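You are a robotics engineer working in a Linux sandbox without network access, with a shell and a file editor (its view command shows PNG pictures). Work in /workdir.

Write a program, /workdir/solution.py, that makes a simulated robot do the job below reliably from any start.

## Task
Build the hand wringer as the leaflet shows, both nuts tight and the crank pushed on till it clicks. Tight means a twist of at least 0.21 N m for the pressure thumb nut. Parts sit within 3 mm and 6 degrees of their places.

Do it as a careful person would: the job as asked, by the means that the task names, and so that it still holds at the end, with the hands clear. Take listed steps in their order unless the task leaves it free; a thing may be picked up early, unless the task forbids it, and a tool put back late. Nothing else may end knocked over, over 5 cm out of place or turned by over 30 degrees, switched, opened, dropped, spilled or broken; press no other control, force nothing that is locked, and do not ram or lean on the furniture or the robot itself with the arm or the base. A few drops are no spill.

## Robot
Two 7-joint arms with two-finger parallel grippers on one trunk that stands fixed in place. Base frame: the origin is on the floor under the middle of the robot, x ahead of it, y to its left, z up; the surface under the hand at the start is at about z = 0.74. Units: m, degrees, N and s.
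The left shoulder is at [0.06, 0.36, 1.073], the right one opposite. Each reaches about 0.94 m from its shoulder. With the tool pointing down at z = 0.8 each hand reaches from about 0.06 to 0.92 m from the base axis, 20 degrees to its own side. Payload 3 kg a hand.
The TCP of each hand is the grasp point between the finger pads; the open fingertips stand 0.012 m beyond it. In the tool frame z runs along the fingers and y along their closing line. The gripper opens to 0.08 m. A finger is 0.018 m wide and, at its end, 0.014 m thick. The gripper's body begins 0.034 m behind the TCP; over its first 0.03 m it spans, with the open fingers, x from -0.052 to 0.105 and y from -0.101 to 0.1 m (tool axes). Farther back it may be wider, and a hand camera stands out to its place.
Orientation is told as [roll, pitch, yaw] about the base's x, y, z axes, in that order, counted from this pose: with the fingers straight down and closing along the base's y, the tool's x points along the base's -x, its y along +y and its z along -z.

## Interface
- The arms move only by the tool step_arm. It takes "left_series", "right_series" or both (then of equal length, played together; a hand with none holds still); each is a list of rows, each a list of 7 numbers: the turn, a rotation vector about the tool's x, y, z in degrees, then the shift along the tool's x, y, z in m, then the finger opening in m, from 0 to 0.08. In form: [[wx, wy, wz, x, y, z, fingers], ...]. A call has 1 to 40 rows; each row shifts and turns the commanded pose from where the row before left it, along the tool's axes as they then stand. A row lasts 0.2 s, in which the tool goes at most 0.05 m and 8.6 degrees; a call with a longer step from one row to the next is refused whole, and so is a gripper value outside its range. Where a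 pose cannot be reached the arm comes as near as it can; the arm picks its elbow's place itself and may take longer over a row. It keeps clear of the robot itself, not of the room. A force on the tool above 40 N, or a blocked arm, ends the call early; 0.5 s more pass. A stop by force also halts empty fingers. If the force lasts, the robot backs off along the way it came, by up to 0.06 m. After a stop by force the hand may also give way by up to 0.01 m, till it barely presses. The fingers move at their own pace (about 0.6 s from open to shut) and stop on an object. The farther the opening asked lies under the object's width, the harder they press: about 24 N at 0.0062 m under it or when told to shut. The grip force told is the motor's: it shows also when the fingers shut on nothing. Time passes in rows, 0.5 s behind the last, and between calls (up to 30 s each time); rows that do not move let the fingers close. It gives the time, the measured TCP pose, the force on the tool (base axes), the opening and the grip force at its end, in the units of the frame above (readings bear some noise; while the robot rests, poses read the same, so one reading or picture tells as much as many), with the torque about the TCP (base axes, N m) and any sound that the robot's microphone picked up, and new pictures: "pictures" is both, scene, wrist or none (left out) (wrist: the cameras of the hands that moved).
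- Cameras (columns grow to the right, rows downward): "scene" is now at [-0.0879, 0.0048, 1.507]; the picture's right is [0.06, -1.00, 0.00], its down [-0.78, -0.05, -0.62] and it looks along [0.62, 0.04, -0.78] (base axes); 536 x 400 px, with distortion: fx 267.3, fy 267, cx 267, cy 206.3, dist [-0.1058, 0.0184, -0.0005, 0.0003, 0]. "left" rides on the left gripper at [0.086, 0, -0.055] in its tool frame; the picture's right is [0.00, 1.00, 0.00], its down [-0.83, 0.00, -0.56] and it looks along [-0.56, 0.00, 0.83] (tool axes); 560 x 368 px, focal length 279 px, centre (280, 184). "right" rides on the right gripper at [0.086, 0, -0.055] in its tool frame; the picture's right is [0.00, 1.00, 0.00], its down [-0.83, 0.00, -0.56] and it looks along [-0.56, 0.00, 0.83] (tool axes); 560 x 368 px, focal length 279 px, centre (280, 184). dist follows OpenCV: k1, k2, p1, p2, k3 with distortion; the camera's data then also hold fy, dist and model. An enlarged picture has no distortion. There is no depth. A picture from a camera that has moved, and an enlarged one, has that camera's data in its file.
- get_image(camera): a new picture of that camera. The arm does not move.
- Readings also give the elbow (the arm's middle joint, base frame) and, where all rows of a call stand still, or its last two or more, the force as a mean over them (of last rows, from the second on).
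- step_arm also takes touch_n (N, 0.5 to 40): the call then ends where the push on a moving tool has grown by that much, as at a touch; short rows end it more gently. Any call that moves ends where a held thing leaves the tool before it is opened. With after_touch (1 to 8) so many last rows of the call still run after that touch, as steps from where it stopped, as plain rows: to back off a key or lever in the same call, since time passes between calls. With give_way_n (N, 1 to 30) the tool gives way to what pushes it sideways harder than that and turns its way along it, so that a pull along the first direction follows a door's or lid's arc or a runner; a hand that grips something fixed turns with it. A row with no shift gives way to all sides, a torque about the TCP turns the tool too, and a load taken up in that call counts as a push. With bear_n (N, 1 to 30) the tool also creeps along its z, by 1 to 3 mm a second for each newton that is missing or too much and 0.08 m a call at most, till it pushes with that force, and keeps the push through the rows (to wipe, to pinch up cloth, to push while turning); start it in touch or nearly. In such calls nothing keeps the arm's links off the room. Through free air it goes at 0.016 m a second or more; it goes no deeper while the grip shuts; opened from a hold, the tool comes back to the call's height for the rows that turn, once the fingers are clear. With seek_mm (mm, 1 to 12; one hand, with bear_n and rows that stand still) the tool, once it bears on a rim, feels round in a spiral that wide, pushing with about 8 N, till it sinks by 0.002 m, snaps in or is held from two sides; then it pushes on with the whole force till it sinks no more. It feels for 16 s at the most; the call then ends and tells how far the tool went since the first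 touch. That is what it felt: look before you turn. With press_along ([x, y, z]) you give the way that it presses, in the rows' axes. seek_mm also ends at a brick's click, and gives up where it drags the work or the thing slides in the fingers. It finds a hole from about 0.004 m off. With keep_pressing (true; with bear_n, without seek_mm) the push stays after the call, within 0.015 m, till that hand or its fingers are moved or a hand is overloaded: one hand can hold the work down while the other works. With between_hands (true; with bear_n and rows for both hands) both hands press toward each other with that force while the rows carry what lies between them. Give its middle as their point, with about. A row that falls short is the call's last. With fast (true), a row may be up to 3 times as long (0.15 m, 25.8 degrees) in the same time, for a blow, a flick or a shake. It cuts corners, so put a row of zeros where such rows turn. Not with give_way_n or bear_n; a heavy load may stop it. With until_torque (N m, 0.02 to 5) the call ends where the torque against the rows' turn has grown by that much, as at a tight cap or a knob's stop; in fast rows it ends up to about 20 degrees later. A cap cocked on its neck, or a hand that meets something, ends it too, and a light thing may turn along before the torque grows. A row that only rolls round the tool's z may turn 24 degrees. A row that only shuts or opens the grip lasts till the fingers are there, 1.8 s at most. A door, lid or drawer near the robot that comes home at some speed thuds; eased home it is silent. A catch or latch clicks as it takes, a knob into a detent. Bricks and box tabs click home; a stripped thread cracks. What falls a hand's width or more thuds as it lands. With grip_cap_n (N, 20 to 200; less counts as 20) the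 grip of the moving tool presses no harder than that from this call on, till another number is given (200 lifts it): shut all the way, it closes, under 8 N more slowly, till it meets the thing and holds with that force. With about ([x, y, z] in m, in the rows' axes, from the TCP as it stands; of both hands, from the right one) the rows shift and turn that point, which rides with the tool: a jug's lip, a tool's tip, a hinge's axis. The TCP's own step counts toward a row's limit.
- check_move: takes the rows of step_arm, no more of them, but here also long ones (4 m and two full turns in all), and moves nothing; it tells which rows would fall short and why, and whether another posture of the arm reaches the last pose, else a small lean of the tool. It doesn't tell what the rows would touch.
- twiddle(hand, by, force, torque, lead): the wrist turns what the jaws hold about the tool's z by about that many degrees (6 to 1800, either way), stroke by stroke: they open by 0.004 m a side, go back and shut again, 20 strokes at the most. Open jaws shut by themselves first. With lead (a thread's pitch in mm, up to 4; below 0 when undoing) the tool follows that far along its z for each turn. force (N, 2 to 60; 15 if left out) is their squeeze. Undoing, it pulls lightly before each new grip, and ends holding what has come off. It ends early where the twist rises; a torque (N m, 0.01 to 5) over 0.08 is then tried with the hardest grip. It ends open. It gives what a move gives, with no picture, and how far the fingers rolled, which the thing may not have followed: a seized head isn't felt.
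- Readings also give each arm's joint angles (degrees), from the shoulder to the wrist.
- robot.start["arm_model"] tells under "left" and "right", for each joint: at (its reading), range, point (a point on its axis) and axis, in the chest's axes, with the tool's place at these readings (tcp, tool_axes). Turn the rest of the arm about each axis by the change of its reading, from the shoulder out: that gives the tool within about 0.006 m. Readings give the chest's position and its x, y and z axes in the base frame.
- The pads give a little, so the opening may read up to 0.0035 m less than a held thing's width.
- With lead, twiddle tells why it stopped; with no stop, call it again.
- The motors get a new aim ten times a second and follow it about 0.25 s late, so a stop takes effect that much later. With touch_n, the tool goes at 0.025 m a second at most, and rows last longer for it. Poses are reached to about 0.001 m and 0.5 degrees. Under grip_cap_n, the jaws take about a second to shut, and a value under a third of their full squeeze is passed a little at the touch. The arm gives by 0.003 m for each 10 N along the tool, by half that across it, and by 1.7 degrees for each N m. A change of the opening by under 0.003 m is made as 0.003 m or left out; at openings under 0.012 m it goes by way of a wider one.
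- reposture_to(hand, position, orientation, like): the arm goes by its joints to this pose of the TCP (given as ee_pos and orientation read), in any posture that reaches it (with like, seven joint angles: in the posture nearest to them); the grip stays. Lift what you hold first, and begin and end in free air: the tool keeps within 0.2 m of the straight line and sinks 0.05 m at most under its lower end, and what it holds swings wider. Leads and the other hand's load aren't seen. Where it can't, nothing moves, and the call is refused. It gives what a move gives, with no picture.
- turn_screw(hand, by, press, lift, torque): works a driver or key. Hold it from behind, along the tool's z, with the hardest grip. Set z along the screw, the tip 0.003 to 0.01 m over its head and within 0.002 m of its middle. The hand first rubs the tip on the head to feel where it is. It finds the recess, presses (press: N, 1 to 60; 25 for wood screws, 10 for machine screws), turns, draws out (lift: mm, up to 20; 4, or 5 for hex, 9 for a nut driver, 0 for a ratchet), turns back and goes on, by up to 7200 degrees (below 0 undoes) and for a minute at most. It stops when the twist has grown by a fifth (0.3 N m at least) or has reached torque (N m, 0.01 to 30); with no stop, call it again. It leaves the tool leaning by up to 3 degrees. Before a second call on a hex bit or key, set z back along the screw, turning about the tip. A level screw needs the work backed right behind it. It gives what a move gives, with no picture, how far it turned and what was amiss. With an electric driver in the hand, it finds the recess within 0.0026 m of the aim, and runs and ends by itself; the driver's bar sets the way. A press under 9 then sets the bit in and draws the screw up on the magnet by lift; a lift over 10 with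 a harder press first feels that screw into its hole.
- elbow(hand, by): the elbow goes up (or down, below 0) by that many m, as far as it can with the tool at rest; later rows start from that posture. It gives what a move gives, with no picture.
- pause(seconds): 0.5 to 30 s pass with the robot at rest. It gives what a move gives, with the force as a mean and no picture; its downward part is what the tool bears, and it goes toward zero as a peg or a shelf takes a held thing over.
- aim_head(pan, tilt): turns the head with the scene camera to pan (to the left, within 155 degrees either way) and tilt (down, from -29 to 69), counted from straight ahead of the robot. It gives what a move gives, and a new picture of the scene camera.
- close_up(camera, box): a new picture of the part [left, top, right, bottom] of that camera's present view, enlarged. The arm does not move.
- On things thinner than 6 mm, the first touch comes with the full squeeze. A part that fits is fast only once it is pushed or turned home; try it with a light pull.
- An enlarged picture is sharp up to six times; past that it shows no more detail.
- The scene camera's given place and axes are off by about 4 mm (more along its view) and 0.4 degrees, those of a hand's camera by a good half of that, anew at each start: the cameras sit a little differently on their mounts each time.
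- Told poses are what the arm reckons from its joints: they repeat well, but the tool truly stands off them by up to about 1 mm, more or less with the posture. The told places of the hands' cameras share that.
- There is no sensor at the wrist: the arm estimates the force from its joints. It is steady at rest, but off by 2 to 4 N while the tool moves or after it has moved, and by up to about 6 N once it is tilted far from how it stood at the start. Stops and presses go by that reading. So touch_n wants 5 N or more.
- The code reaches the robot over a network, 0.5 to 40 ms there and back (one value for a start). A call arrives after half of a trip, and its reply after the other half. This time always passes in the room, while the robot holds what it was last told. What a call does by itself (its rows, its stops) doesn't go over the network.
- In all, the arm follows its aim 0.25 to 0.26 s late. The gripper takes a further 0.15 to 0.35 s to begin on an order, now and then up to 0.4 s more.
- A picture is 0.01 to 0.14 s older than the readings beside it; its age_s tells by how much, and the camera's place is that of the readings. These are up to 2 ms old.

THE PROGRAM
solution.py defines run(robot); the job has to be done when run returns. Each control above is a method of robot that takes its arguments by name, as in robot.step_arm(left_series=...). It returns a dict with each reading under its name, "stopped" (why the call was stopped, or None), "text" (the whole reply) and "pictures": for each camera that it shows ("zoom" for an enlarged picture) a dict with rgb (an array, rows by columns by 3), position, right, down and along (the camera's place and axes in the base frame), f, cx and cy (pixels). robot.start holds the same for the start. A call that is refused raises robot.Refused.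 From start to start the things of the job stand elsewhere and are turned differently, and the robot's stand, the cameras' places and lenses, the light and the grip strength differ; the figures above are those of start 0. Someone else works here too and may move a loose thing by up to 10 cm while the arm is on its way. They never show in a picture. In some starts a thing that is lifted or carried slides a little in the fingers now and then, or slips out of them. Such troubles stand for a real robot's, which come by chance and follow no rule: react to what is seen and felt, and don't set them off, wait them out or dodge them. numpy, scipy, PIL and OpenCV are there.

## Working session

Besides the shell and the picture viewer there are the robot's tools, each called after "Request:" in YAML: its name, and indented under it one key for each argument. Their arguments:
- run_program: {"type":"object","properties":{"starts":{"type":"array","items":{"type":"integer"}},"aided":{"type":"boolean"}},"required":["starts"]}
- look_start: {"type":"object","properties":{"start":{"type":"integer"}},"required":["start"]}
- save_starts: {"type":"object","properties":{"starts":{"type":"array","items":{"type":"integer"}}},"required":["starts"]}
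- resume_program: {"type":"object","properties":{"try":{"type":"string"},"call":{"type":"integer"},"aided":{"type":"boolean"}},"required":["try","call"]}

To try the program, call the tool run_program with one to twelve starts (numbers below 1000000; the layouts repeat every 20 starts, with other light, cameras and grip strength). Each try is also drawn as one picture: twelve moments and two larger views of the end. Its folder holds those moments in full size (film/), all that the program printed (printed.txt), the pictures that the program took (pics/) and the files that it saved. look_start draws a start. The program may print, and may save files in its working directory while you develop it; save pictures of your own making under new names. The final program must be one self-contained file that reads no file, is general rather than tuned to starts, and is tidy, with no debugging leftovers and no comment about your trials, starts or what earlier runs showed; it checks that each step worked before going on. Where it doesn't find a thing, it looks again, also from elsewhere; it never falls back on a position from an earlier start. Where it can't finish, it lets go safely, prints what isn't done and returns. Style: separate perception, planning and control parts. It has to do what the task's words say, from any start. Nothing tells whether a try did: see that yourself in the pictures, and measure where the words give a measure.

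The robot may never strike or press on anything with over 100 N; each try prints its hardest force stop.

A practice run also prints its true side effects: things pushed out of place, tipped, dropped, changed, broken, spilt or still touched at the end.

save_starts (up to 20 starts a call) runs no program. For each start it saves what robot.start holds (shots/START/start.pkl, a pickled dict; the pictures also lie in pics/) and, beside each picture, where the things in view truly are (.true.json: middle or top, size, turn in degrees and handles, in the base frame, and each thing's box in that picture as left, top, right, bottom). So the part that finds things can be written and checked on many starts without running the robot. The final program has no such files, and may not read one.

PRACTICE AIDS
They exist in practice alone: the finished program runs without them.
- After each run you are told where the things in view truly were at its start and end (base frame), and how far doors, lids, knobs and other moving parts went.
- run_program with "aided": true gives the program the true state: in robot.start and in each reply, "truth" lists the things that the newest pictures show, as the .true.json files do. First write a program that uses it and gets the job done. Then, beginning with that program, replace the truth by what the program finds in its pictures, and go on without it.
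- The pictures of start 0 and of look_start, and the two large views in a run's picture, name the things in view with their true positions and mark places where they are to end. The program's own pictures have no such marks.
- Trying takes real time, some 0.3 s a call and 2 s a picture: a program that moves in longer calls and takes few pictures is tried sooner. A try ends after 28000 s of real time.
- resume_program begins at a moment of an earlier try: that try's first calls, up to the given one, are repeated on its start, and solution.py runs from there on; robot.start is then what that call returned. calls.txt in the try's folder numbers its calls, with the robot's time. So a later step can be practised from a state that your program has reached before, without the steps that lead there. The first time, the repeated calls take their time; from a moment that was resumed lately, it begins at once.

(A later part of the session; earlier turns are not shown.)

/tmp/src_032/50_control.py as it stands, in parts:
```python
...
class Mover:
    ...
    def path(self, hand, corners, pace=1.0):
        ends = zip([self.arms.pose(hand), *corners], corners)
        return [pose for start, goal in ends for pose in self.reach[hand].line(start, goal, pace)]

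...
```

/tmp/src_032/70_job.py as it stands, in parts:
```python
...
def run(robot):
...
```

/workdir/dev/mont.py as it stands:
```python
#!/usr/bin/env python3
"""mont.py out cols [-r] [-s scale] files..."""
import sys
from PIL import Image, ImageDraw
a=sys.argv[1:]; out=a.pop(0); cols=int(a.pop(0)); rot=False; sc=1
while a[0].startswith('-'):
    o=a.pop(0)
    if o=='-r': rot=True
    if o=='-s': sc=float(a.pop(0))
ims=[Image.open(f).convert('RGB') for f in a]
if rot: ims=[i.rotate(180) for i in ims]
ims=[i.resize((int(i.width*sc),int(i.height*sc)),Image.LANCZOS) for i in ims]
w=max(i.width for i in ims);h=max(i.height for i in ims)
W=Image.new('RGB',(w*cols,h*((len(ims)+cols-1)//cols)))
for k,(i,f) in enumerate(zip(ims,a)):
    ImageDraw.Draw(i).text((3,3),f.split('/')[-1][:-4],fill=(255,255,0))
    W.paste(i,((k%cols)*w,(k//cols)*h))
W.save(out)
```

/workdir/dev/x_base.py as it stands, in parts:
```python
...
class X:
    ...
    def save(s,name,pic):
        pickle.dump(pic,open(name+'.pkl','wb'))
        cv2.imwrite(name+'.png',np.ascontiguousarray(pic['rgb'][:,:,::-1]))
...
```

Request:
run_program:
  starts: [124,125,126,127,128,129]

```text
start 124: the program ran to its end; ended at 1275 s after 817 calls; force stops 0; side effects: none; picture: runs/033_start124/film.png
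truly, at the start (base frame, m): wringer bed middle [0.566, 0.051, 0.815], turned 137.0 degrees; lower bearing block middle [0.447, 0.5, 0.768], turned -130.0 degrees; middle bearing block middle [0.474, 0.335, 0.767], turned -58.0 degrees; top bearing block middle [0.461, 0.412, 0.758], turned -18.0 degrees; rubber buffer middle [0.394, 0.118, 0.746], turned -81.0 degrees; lower bearing block middle [0.428, -0.378, 0.766], turned 138.0 degrees; middle bearing block middle [0.446, -0.203, 0.767], turned -90.0 degrees; top bearing block middle [0.446, -0.259, 0.758], turned -90.0 degrees; rubber buffer middle [0.447, -0.315, 0.755], turned -90.0 degrees; drip tray middle [0.533, -0.184, 0.756], turned -90.0 degrees; cream drive roller middle [0.613, -0.24, 0.767], turned 0.0 degrees; red top roller middle [0.622, 0.389, 0.767], turned 5.0 degrees; top bar middle [0.543, 0.381, 0.755], turned -85.0 degrees; pressure thumb nut middle [0.376, 0.046, 0.747], turned 156.0 degrees; pressure thumb nut middle [0.345, -0.005, 0.747], turned 93.0 degrees; crank middle [0.533, -0.325, 0.759], turned 67.0 degrees
truly, at the end (base frame, m): wringer bed middle [0.566, 0.05, 0.815], turned 137.0 degrees; lower bearing block middle [0.495, 0.118, 0.779], turned 137.0 degrees; middle bearing block middle [0.495, 0.117, 0.816], turned 137.0 degrees; top bearing block middle [0.495, 0.118, 0.843], turned -43.0 degrees; rubber buffer middle [0.494, 0.117, 0.858], turned 137.0 degrees; lower bearing block middle [0.638, -0.017, 0.779], turned 136.0 degrees; middle bearing block middle [0.637, -0.018, 0.816], turned -43.0 degrees; top bearing block middle [0.637, -0.018, 0.843], turned -43.0 degrees; rubber buffer middle [0.638, -0.017, 0.858], turned -43.0 degrees; drip tray middle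 [0.565, 0.051, 0.767], turned -43.0 degrees; cream drive roller middle [0.561, 0.056, 0.797], turned 47.0 degrees; red top roller middle [0.566, 0.049, 0.834], turned 47.0 degrees; top bar middle [0.565, 0.05, 0.87], turned -43.0 degrees; pressure thumb nut middle [0.482, 0.104, 0.883], turned 151.0 degrees; pressure thumb nut middle [0.65, -0.004, 0.883], turned 37.0 degrees; crank middle [0.46, 0.152, 0.776], turned 47.0 degrees
The wringer is built: both nuts are tight and the crank has clicked.

start 125: the program ran to its end; ended at 1511 s after 983 calls; force stops 0; side effects: none; picture: runs/033_start125/film.png
truly, at the start (base frame, m): wringer bed middle [0.655, 0.16, 0.815], turned -167.0 degrees; lower bearing block middle [0.485, 0.333, 0.768], turned 90.0 degrees; middle bearing block middle [0.568, 0.414, 0.767], turned -87.0 degrees; top bearing block middle [0.566, 0.47, 0.758], turned -87.0 degrees; rubber buffer middle [0.568, 0.365, 0.755], turned -175.0 degrees; lower bearing block middle [0.555, -0.025, 0.749], turned 73.0 degrees; middle bearing block middle [0.551, -0.155, 0.767], turned -88.0 degrees; top bearing block middle [0.553, -0.211, 0.758], turned -88.0 degrees; rubber buffer middle [0.556, -0.267, 0.755], turned -88.0 degrees; drip tray middle [0.637, -0.132, 0.756], turned -88.0 degrees; cream drive roller middle [0.719, -0.185, 0.767], turned 2.0 degrees; red top roller middle [0.733, 0.458, 0.767], turned 3.0 degrees; top bar middle [0.654, 0.455, 0.755], turned -87.0 degrees; pressure thumb nut middle [0.467, 0.176, 0.747], turned 120.0 degrees; pressure thumb nut middle [0.494, 0.072, 0.747], turned -47.0 degrees; crank middle [0.643, -0.273, 0.759], turned 69.0 degrees
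truly, at the end (base frame, m): wringer bed middle [0.654, 0.16, 0.815], turned -167.0 degrees; lower bearing block middle [0.559, 0.137, 0.779], turned 13.0 degrees; middle bearing block middle [0.75, 0.184, 0.816], turned -166.0 degrees; lower bearing block middle [0.75, 0.183, 0.779], turned -166.0 degrees; middle bearing block middle [0.559, 0.137, 0.816], turned 13.0 degrees; top bearing block middle [0.558, 0.138, 0.843], turned 13.0 degrees; drip tray middle [0.655, 0.161, 0.767], turned 14.0 degrees; cream drive roller middle [0.647, 0.159, 0.797], turned 104.0 degrees; top bar middle [0.654, 0.161, 0.87], turned 13.0 degrees; pressure thumb nut middle [0.563, 0.12, 0.883], turned 94.0 degrees; pressure thumb nut middle [0.746, 0.201, 0.883], turned -46.0 degrees; crank middle [0.511, 0.126, 0.776], turned 104.0 degrees
The wringer is built: both nuts are tight and the crank has clicked.

start 126: the program ran to its end; ended at 1322 s after 841 calls; force stops 0; side effects: none; picture: runs/033_start126/film.png
truly, at the start (base frame, m): wringer bed middle [0.675, 0.045, 0.815], turned 179.0 degrees; lower bearing block middle [0.619, 0.478, 0.764], turned -30.0 degrees; middle bearing block middle [0.598, 0.293, 0.767], turned -90.0 degrees; top bearing block middle [0.618, 0.343, 0.758], turned -123.0 degrees; rubber buffer middle [0.504, 0.076, 0.746], turned 43.0 degrees; lower bearing block middle [0.491, -0.355, 0.766], turned -51.0 degrees; middle bearing block middle [0.598, -0.253, 0.767], turned -90.0 degrees; top bearing block middle [0.598, -0.309, 0.758], turned -90.0 degrees; rubber buffer middle [0.598, -0.365, 0.755], turned -90.0 degrees; drip tray middle [0.685, -0.234, 0.756], turned -90.0 degrees; cream drive roller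 middle [0.765, -0.29, 0.767], turned 0.0 degrees; red top roller middle [0.764, 0.33, 0.767], turned 0.0 degrees; top bar middle [0.685, 0.33, 0.755], turned -90.0 degrees; pressure thumb nut middle [0.524, 0.363, 0.756], turned -47.0 degrees; pressure thumb nut middle [0.527, -0.184, 0.756], turned -86.0 degrees; crank middle [0.685, -0.375, 0.759], turned 67.0 degrees
truly, at the end (base frame, m): wringer bed middle [0.675, 0.045, 0.815], turned 179.0 degrees; lower bearing block middle [0.773, 0.044, 0.779], turned 179.0 degrees; middle bearing block middle [0.773, 0.044, 0.816], turned 179.0 degrees; top bearing block middle [0.773, 0.043, 0.843], turned 179.0 degrees; rubber buffer middle [0.773, 0.044, 0.858], turned -1.0 degrees; lower bearing block middle [0.576, 0.046, 0.779], turned -1.0 degrees; middle bearing block middle [0.576, 0.047, 0.816], turned -1.0 degrees; top bearing block middle [0.577, 0.047, 0.843], turned -1.0 degrees; rubber buffer middle [0.577, 0.047, 0.858], turned -1.0 degrees; drip tray middle [0.674, 0.045, 0.767], turned -1.0 degrees; cream drive roller middle [0.667, 0.046, 0.797], turned 89.0 degrees; red top roller middle [0.674, 0.045, 0.834], turned 89.0 degrees; top bar middle [0.675, 0.045, 0.87], turned -1.0 degrees; pressure thumb nut middle [0.773, 0.061, 0.883], turned -141.0 degrees; pressure thumb nut middle [0.576, 0.029, 0.883], turned -158.0 degrees; crank middle [0.528, 0.048, 0.776], turned 89.0 degrees
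The wringer is built: both nuts are tight and the crank has clicked.

start 127: the program ran to its end; ended at 1266 s after 836 calls; force stops 0; side effects: none; picture: runs/033_start127/film.png
truly, at the start (base frame, m): wringer bed middle [0.493, 0.019, 0.815], turned 101.0 degrees; lower bearing block middle [0.34, 0.46, 0.749], turned -163.0 degrees; middle bearing block middle [0.457, 0.329, 0.767], turned -94.0 degrees; top bearing block middle [0.479, 0.384, 0.758], turned -129.0 degrees; rubber buffer middle [0.382, 0.313, 0.755], turned 17.0 degrees; lower bearing block middle [0.389, -0.212, 0.768], turned -94.0 degrees; middle bearing block middle [0.448, -0.253, 0.767], turned -90.0 degrees; top bearing block middle [0.438, -0.33, 0.758], turned 95.0 degrees; rubber buffer middle [0.448, -0.365, 0.755], turned -90.0 degrees; drip tray middle [0.535, -0.234, 0.756], turned -90.0 degrees; cream drive roller middle [0.614, -0.29, 0.767], turned 0.0 degrees; red top roller middle [0.625, 0.356, 0.767], turned -4.0 degrees; top bar middle [0.546, 0.361, 0.755], turned -94.0 degrees; pressure thumb nut middle [0.368, -0.055, 0.747], turned -104.0 degrees; pressure thumb nut middle [0.427, -0.413, 0.756], turned 127.0 degrees; crank middle [0.534, -0.375, 0.759], turned 67.0 degrees
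truly, at the end (base frame, m): wringer bed middle [0.492, 0.019, 0.815], turned 101.0 degrees; lower bearing block middle [0.473, 0.115, 0.779], turned 101.0 degrees; middle bearing block middle [0.473, 0.115, 0.816], turned -79.0 degrees; top bearing block middle [0.473, 0.115, 0.843], turned -79.0 degrees; lower bearing block middle [0.512, -0.078, 0.779], turned -79.0 degrees; middle bearing block middle [0.511, -0.077, 0.816], turned -79.0 degrees; rubber buffer middle [0.473, 0.115, 0.858], turned -80.0 degrees; drip tray middle [0.492, 0.019, 0.767], turned -79.0 degrees; cream drive roller middle [0.495, 0.011, 0.797], turned -169.0 degrees; red top roller middle [0.492, 0.018, 0.834], turned 11.0 degrees; top bar middle [0.492, 0.019, 0.87], turned -79.0 degrees; pressure thumb nut middle [0.456, 0.111, 0.883], turned -94.0 degrees; pressure thumb nut middle [0.529, -0.074, 0.883], turned 114.0 degrees; crank middle [0.542, -0.121, 0.79], turned -169.0 degrees; striped t-shirt middle [0.568, -0.711, 0.772], its own corners (two of the hem, then the upper outer ends) [[0.489, -0.715, 0.741], [0.561, -0.707, 0.741], [0.617, -0.809, 0.741], [0.513, -0.634, 0.741]], the middle of its top edge [0.652, -0.733, 0.745], 20% lying open
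The wringer is built: both nuts are tight and the crank has clicked.

start 128: the program ran to its end; ended at 1260 s after 814 calls; force stops 0; side effects: none; picture: runs/033_start128/film.png
truly, at the start (base frame, m): wringer bed middle [0.567, 0.055, 0.815], turned -84.0 degrees; lower bearing block middle [0.376, 0.074, 0.759], turned -147.0 degrees; middle bearing block middle [0.457, 0.29, 0.767], turned -86.0 degrees; top bearing block middle [0.462, 0.371, 0.758], turned 173.0 degrees; rubber buffer middle [0.364, 0.243, 0.755], turned 131.0 degrees; lower bearing block middle [0.566, -0.1, 0.759], turned -86.0 degrees; middle bearing block middle [0.448, -0.253, 0.767], turned -90.0 degrees; top bearing block middle [0.448, -0.309, 0.758], turned -90.0 degrees; rubber buffer middle [0.448, -0.365, 0.755], turned -90.0 degrees; drip tray middle [0.535, -0.234, 0.756], turned -90.0 degrees; cream drive roller middle [0.614, -0.291, 0.767], turned 0.0 degrees; red top roller middle [0.62, 0.338, 0.767], turned 4.0 degrees; top bar middle [0.541, 0.333, 0.755], turned -86.0 degrees; pressure thumb nut middle [0.455, 0.134, 0.747], turned -123.0 degrees; pressure thumb nut middle [0.358, -0.374, 0.756], turned 136.0 degrees; crank middle [0.534, -0.375, 0.759], turned 67.0 degrees
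truly, at the end (base frame, m): wringer bed middle [0.567, 0.055, 0.815], turned -84.0 degrees; lower bearing block middle [0.556, 0.153, 0.779], turned -84.0 degrees; middle bearing block middle [0.557, 0.153, 0.816], turned -84.0 degrees; top bearing block middle [0.557, 0.153, 0.843], turned -85.0 degrees; rubber buffer middle [0.557, 0.153, 0.858], turned 96.0 degrees; lower bearing block middle [0.577, -0.043, 0.779], turned -84.0 degrees; middle bearing block middle [0.576, -0.042, 0.816], turned -84.0 degrees; drip tray middle [0.567, 0.056, 0.767], turned -84.0 degrees; cream drive roller middle [0.567, 0.048, 0.797], turned -174.0 degrees; red top roller middle [0.566, 0.055, 0.834], turned 6.0 degrees; top bar middle [0.566, 0.056, 0.87], turned -84.0 degrees; pressure thumb nut middle [0.539, 0.151, 0.883], turned -150.0 degrees; pressure thumb nut middle [0.595, -0.04, 0.883], turned 116.0 degrees; crank middle [0.582, -0.09, 0.776], turned -174.0 degrees; striped t-shirt middle [0.568, -0.711, 0.772], its own corners (two of the hem, then the upper outer ends) [[0.489, -0.715, 0.741], [0.561, -0.707, 0.741], [0.617, -0.809, 0.741], [0.513, -0.634, 0.741]], the middle of its top edge [0.652, -0.733, 0.745], 20% lying open
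The wringer is built: both nuts are tight and the crank has clicked.

start 129: the program ran to its end; ended at 1314 s after 853 calls; force stops 0; side effects: none; picture: runs/033_start129/film.png
truly, at the start (base frame, m): wringer bed middle [0.54, 0.145, 0.815], turned 179.0 degrees; lower bearing block middle [0.371, 0.286, 0.765], turned -23.0 degrees; middle bearing block middle [0.453, 0.398, 0.767], turned -86.0 degrees; top bearing block middle [0.443, 0.472, 0.758], turned 89.0 degrees; rubber buffer middle [0.342, 0.426, 0.752], turned -115.0 degrees; lower bearing block middle [0.357, 0.036, 0.759], turned 87.0 degrees; middle bearing block middle [0.444, -0.164, 0.767], turned 94.0 degrees; top bearing block middle [0.448, -0.209, 0.758], turned -90.0 degrees; rubber buffer middle [0.451, -0.279, 0.755], turned -102.0 degrees; drip tray middle [0.535, -0.134, 0.756], turned -90.0 degrees; cream drive roller middle [0.614, -0.19, 0.767], turned 0.0 degrees; red top roller middle [0.617, 0.445, 0.767], turned 4.0 degrees; top bar middle [0.538, 0.44, 0.755], turned -86.0 degrees; pressure thumb nut middle [0.36, 0.594, 0.747], turned 151.0 degrees; pressure thumb nut middle [0.529, -0.387, 0.747], turned 23.0 degrees; crank middle [0.535, -0.275, 0.759], turned 67.0 degrees
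truly, at the end (base frame, m): wringer bed middle [0.54, 0.144, 0.815], turned 178.0 degrees; lower bearing block middle [0.442, 0.148, 0.779], turned -2.0 degrees; middle bearing block middle [0.638, 0.141, 0.816], turned 178.0 degrees; top bearing block middle [0.638, 0.141, 0.843], turned -2.0 degrees; rubber buffer middle [0.638, 0.141, 0.858], turned 178.0 degrees; lower bearing block middle [0.638, 0.141, 0.779], turned 178.0 degrees; middle bearing block middle [0.442, 0.148, 0.816], turned 178.0 degrees; top bearing block middle [0.442, 0.147, 0.843], turned -2.0 degrees; rubber buffer middle [0.442, 0.148, 0.858], turned -1.0 degrees; drip tray middle [0.541, 0.144, 0.767], turned -2.0 degrees; cream drive roller middle [0.533, 0.145, 0.797], turned 88.0 degrees; red top roller middle [0.54, 0.144, 0.834], turned 88.0 degrees; top bar middle [0.54, 0.144, 0.87], turned -1.0 degrees; pressure thumb nut middle [0.638, 0.159, 0.883], turned 74.0 degrees; pressure thumb nut middle [0.441, 0.129, 0.883], turned 67.0 degrees; crank middle [0.393, 0.15, 0.776], turned 88.0 degrees
The wringer is built: both nuts are tight and the crank has clicked.
```

```bash
cd /workdir; cmp solution.py notes/final_032.py && echo same; for d in runs/032_start{114,117,118,122,123} runs/033_*; do echo "$d repost=$(grep -c reposture $d/calls.txt)"; done; python3 - <<'EOF'
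from PIL import Image, ImageDraw
import glob
ds=[f'runs/032_start{s}' for s in (114,117,118,122,123)]+sorted(glob.glob('runs/033_*'))
print(Image.open(ds[0]+'/film.png').size, sorted(glob.glob(ds[0]+'/film/*'))[-3:])
W=Image.new('RGB',(4*440,3*330))
for k,d in enumerate(ds):
    im=Image.open(sorted(glob.glob(d+'/film/*.png')+glob.glob(d+'/film/*.jpg'))[-1]).convert('RGB').resize((440,330))
    ImageDraw.Draw(im).text((4,4),d[-3:],fill=(255,255,0)); W.paste(im,(k%4*440,k//4*330))
W.save('/tmp/a.png')
EOF
```

```text
same
runs/032_start114 repost=2
runs/032_start117 repost=6
runs/032_start118 repost=2
runs/032_start122 repost=4
runs/032_start123 repost=2
runs/033_start124 repost=2
runs/033_start125 repost=6
runs/033_start126 repost=4
runs/033_start127 repost=2
runs/033_start128 repost=2
runs/033_start129 repost=4
(1280, 1000) ['runs/032_start114/film/09_883s.png', 'runs/032_start114/film/10_1122s.png', 'runs/032_start114/film/11_1284s.png']
```

View /tmp/a.png

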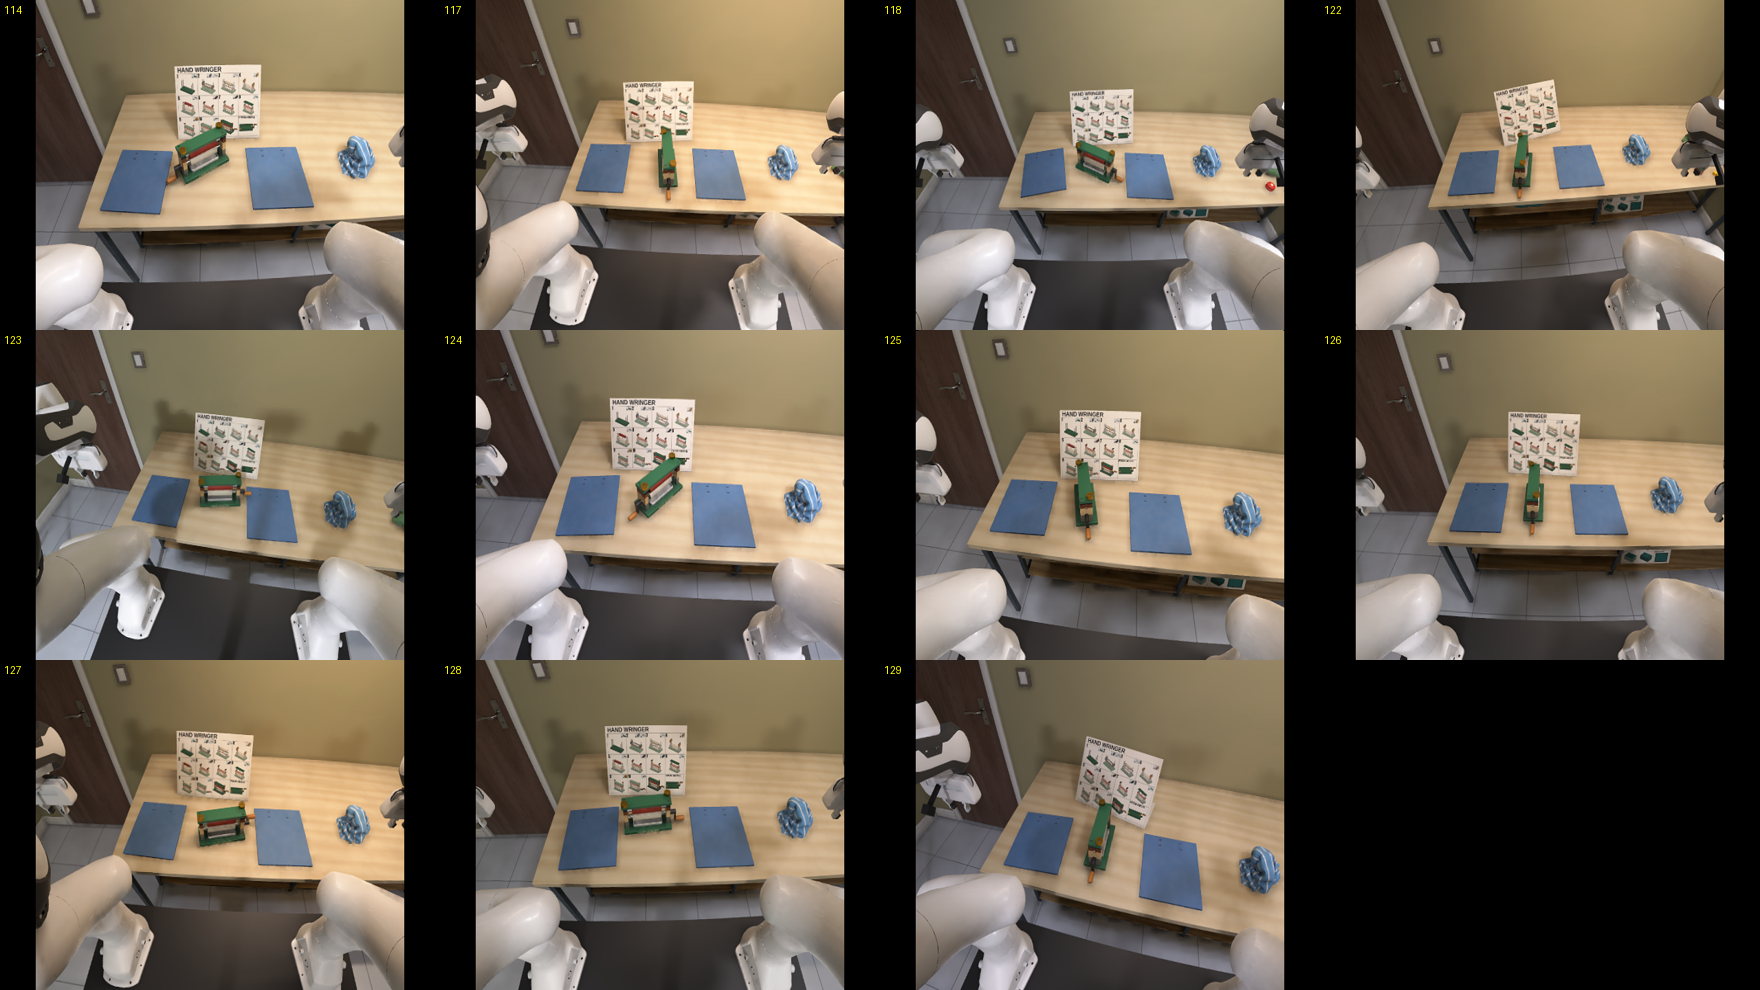

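```bash
cd /workdir; python3 - <<'EOF'
import glob,os,subprocess
files=[]
for d in ['032_start117','032_start122','033_start125','033_start126','033_start129']:
    L=[l.split() for l in open(f'runs/{d}/calls.txt') if l[0].isdigit()]
    zs=sorted(glob.glob(f'runs/{d}/pics/*_zoom.png'),key=lambda f:int(os.path.basename(f).split('_')[0]))
    rep=[i for i,l in enumerate(L) if l[3]=='reposture_to'][::2][:-1]
    for i in rep:
        n=sum(l[3]=='close_up' for l in L[:i])
        survey=[l[3] for l in L[i:i+12]].count('close_up')>=4
        print(d,'call',L[i][0],'survey' if survey else 'no survey',' '.join(f"{float(l[1]):.0f}{ {'step_arm':'s','close_up':'Z','check_move':'c'}.get(l[3],'R')}" for l in L[i-12:i+1]))
        k=n+16*survey
        files+=[zs[n-3],zs[n-2],zs[n-1],zs[k],zs[k+1]]
subprocess.run(['python3','dev/mont.py','/tmp/a.png','5','-s','0.55',*files])
EOF
```

```text
032_start117 call 336 survey 499s 500s 500Z 502s 504s 505s 506s 507s 507Z 510s 511s 514s 516R
032_start117 call 480 no survey 710s 710c 713s 715s 715s 715Z 721c 725s 726s 727s 727Z 732s 737R
032_start122 call 455 no survey 641s 641Z 646s 646c 649s 649s 649Z 650c 652s 652s 652Z 655s 656R
033_start125 call 332 survey 447s 448s 448Z 450s 452s 453s 454s 455s 455Z 459s 460s 465s 466R
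033_start125 call 841 survey 1282s 1283s 1283Z 1285s 1287s 1288s 1289s 1290s 1290Z 1294s 1295s 1299s 1300R
033_start126 call 338 no survey 449s 450s 450Z 450c 451s 452s 452Z 454s 456s 457s 458s 462s 463R
033_start129 call 804 no survey 1231s 1232s 1232Z 1236s 1237s 1241s 1243s 1245s 1247s 1248s 1249s 1253s 1255R
```

View /tmp/a.png

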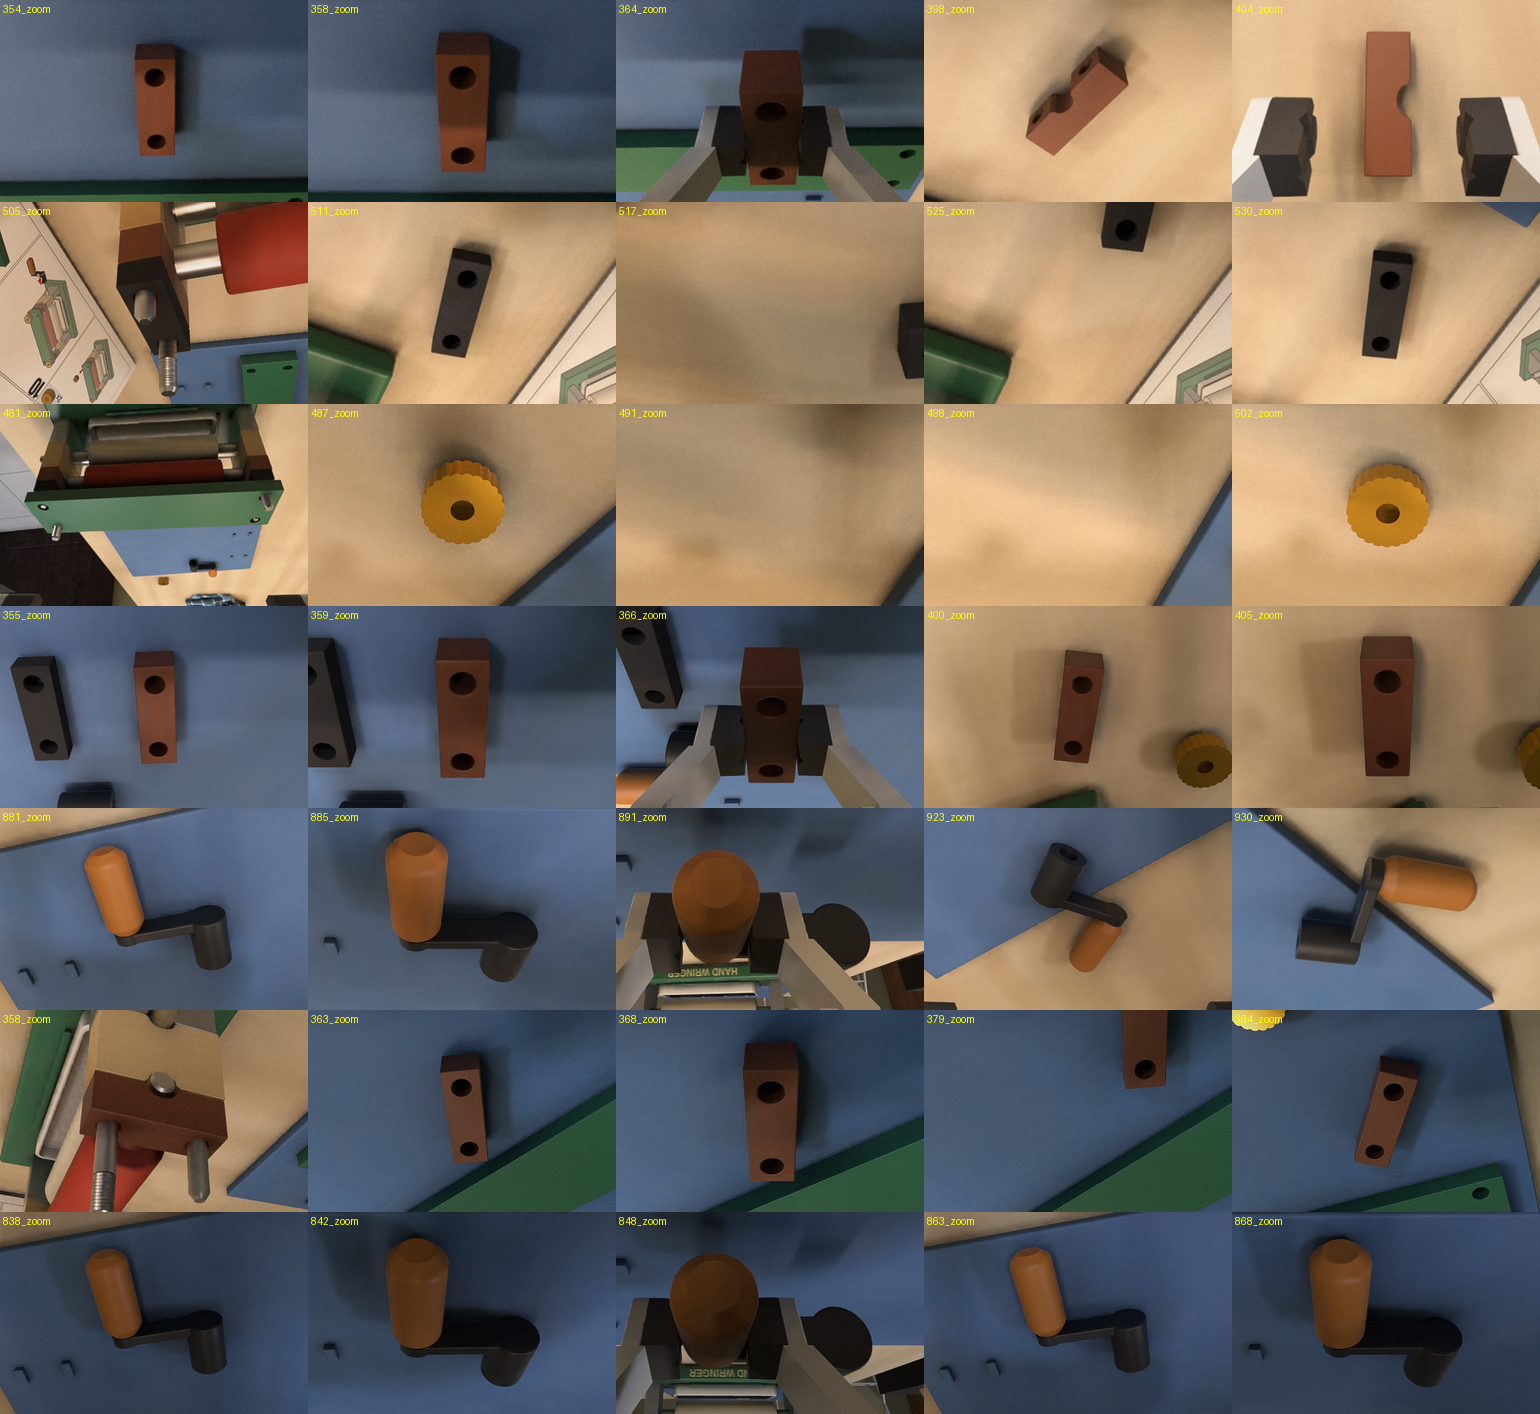

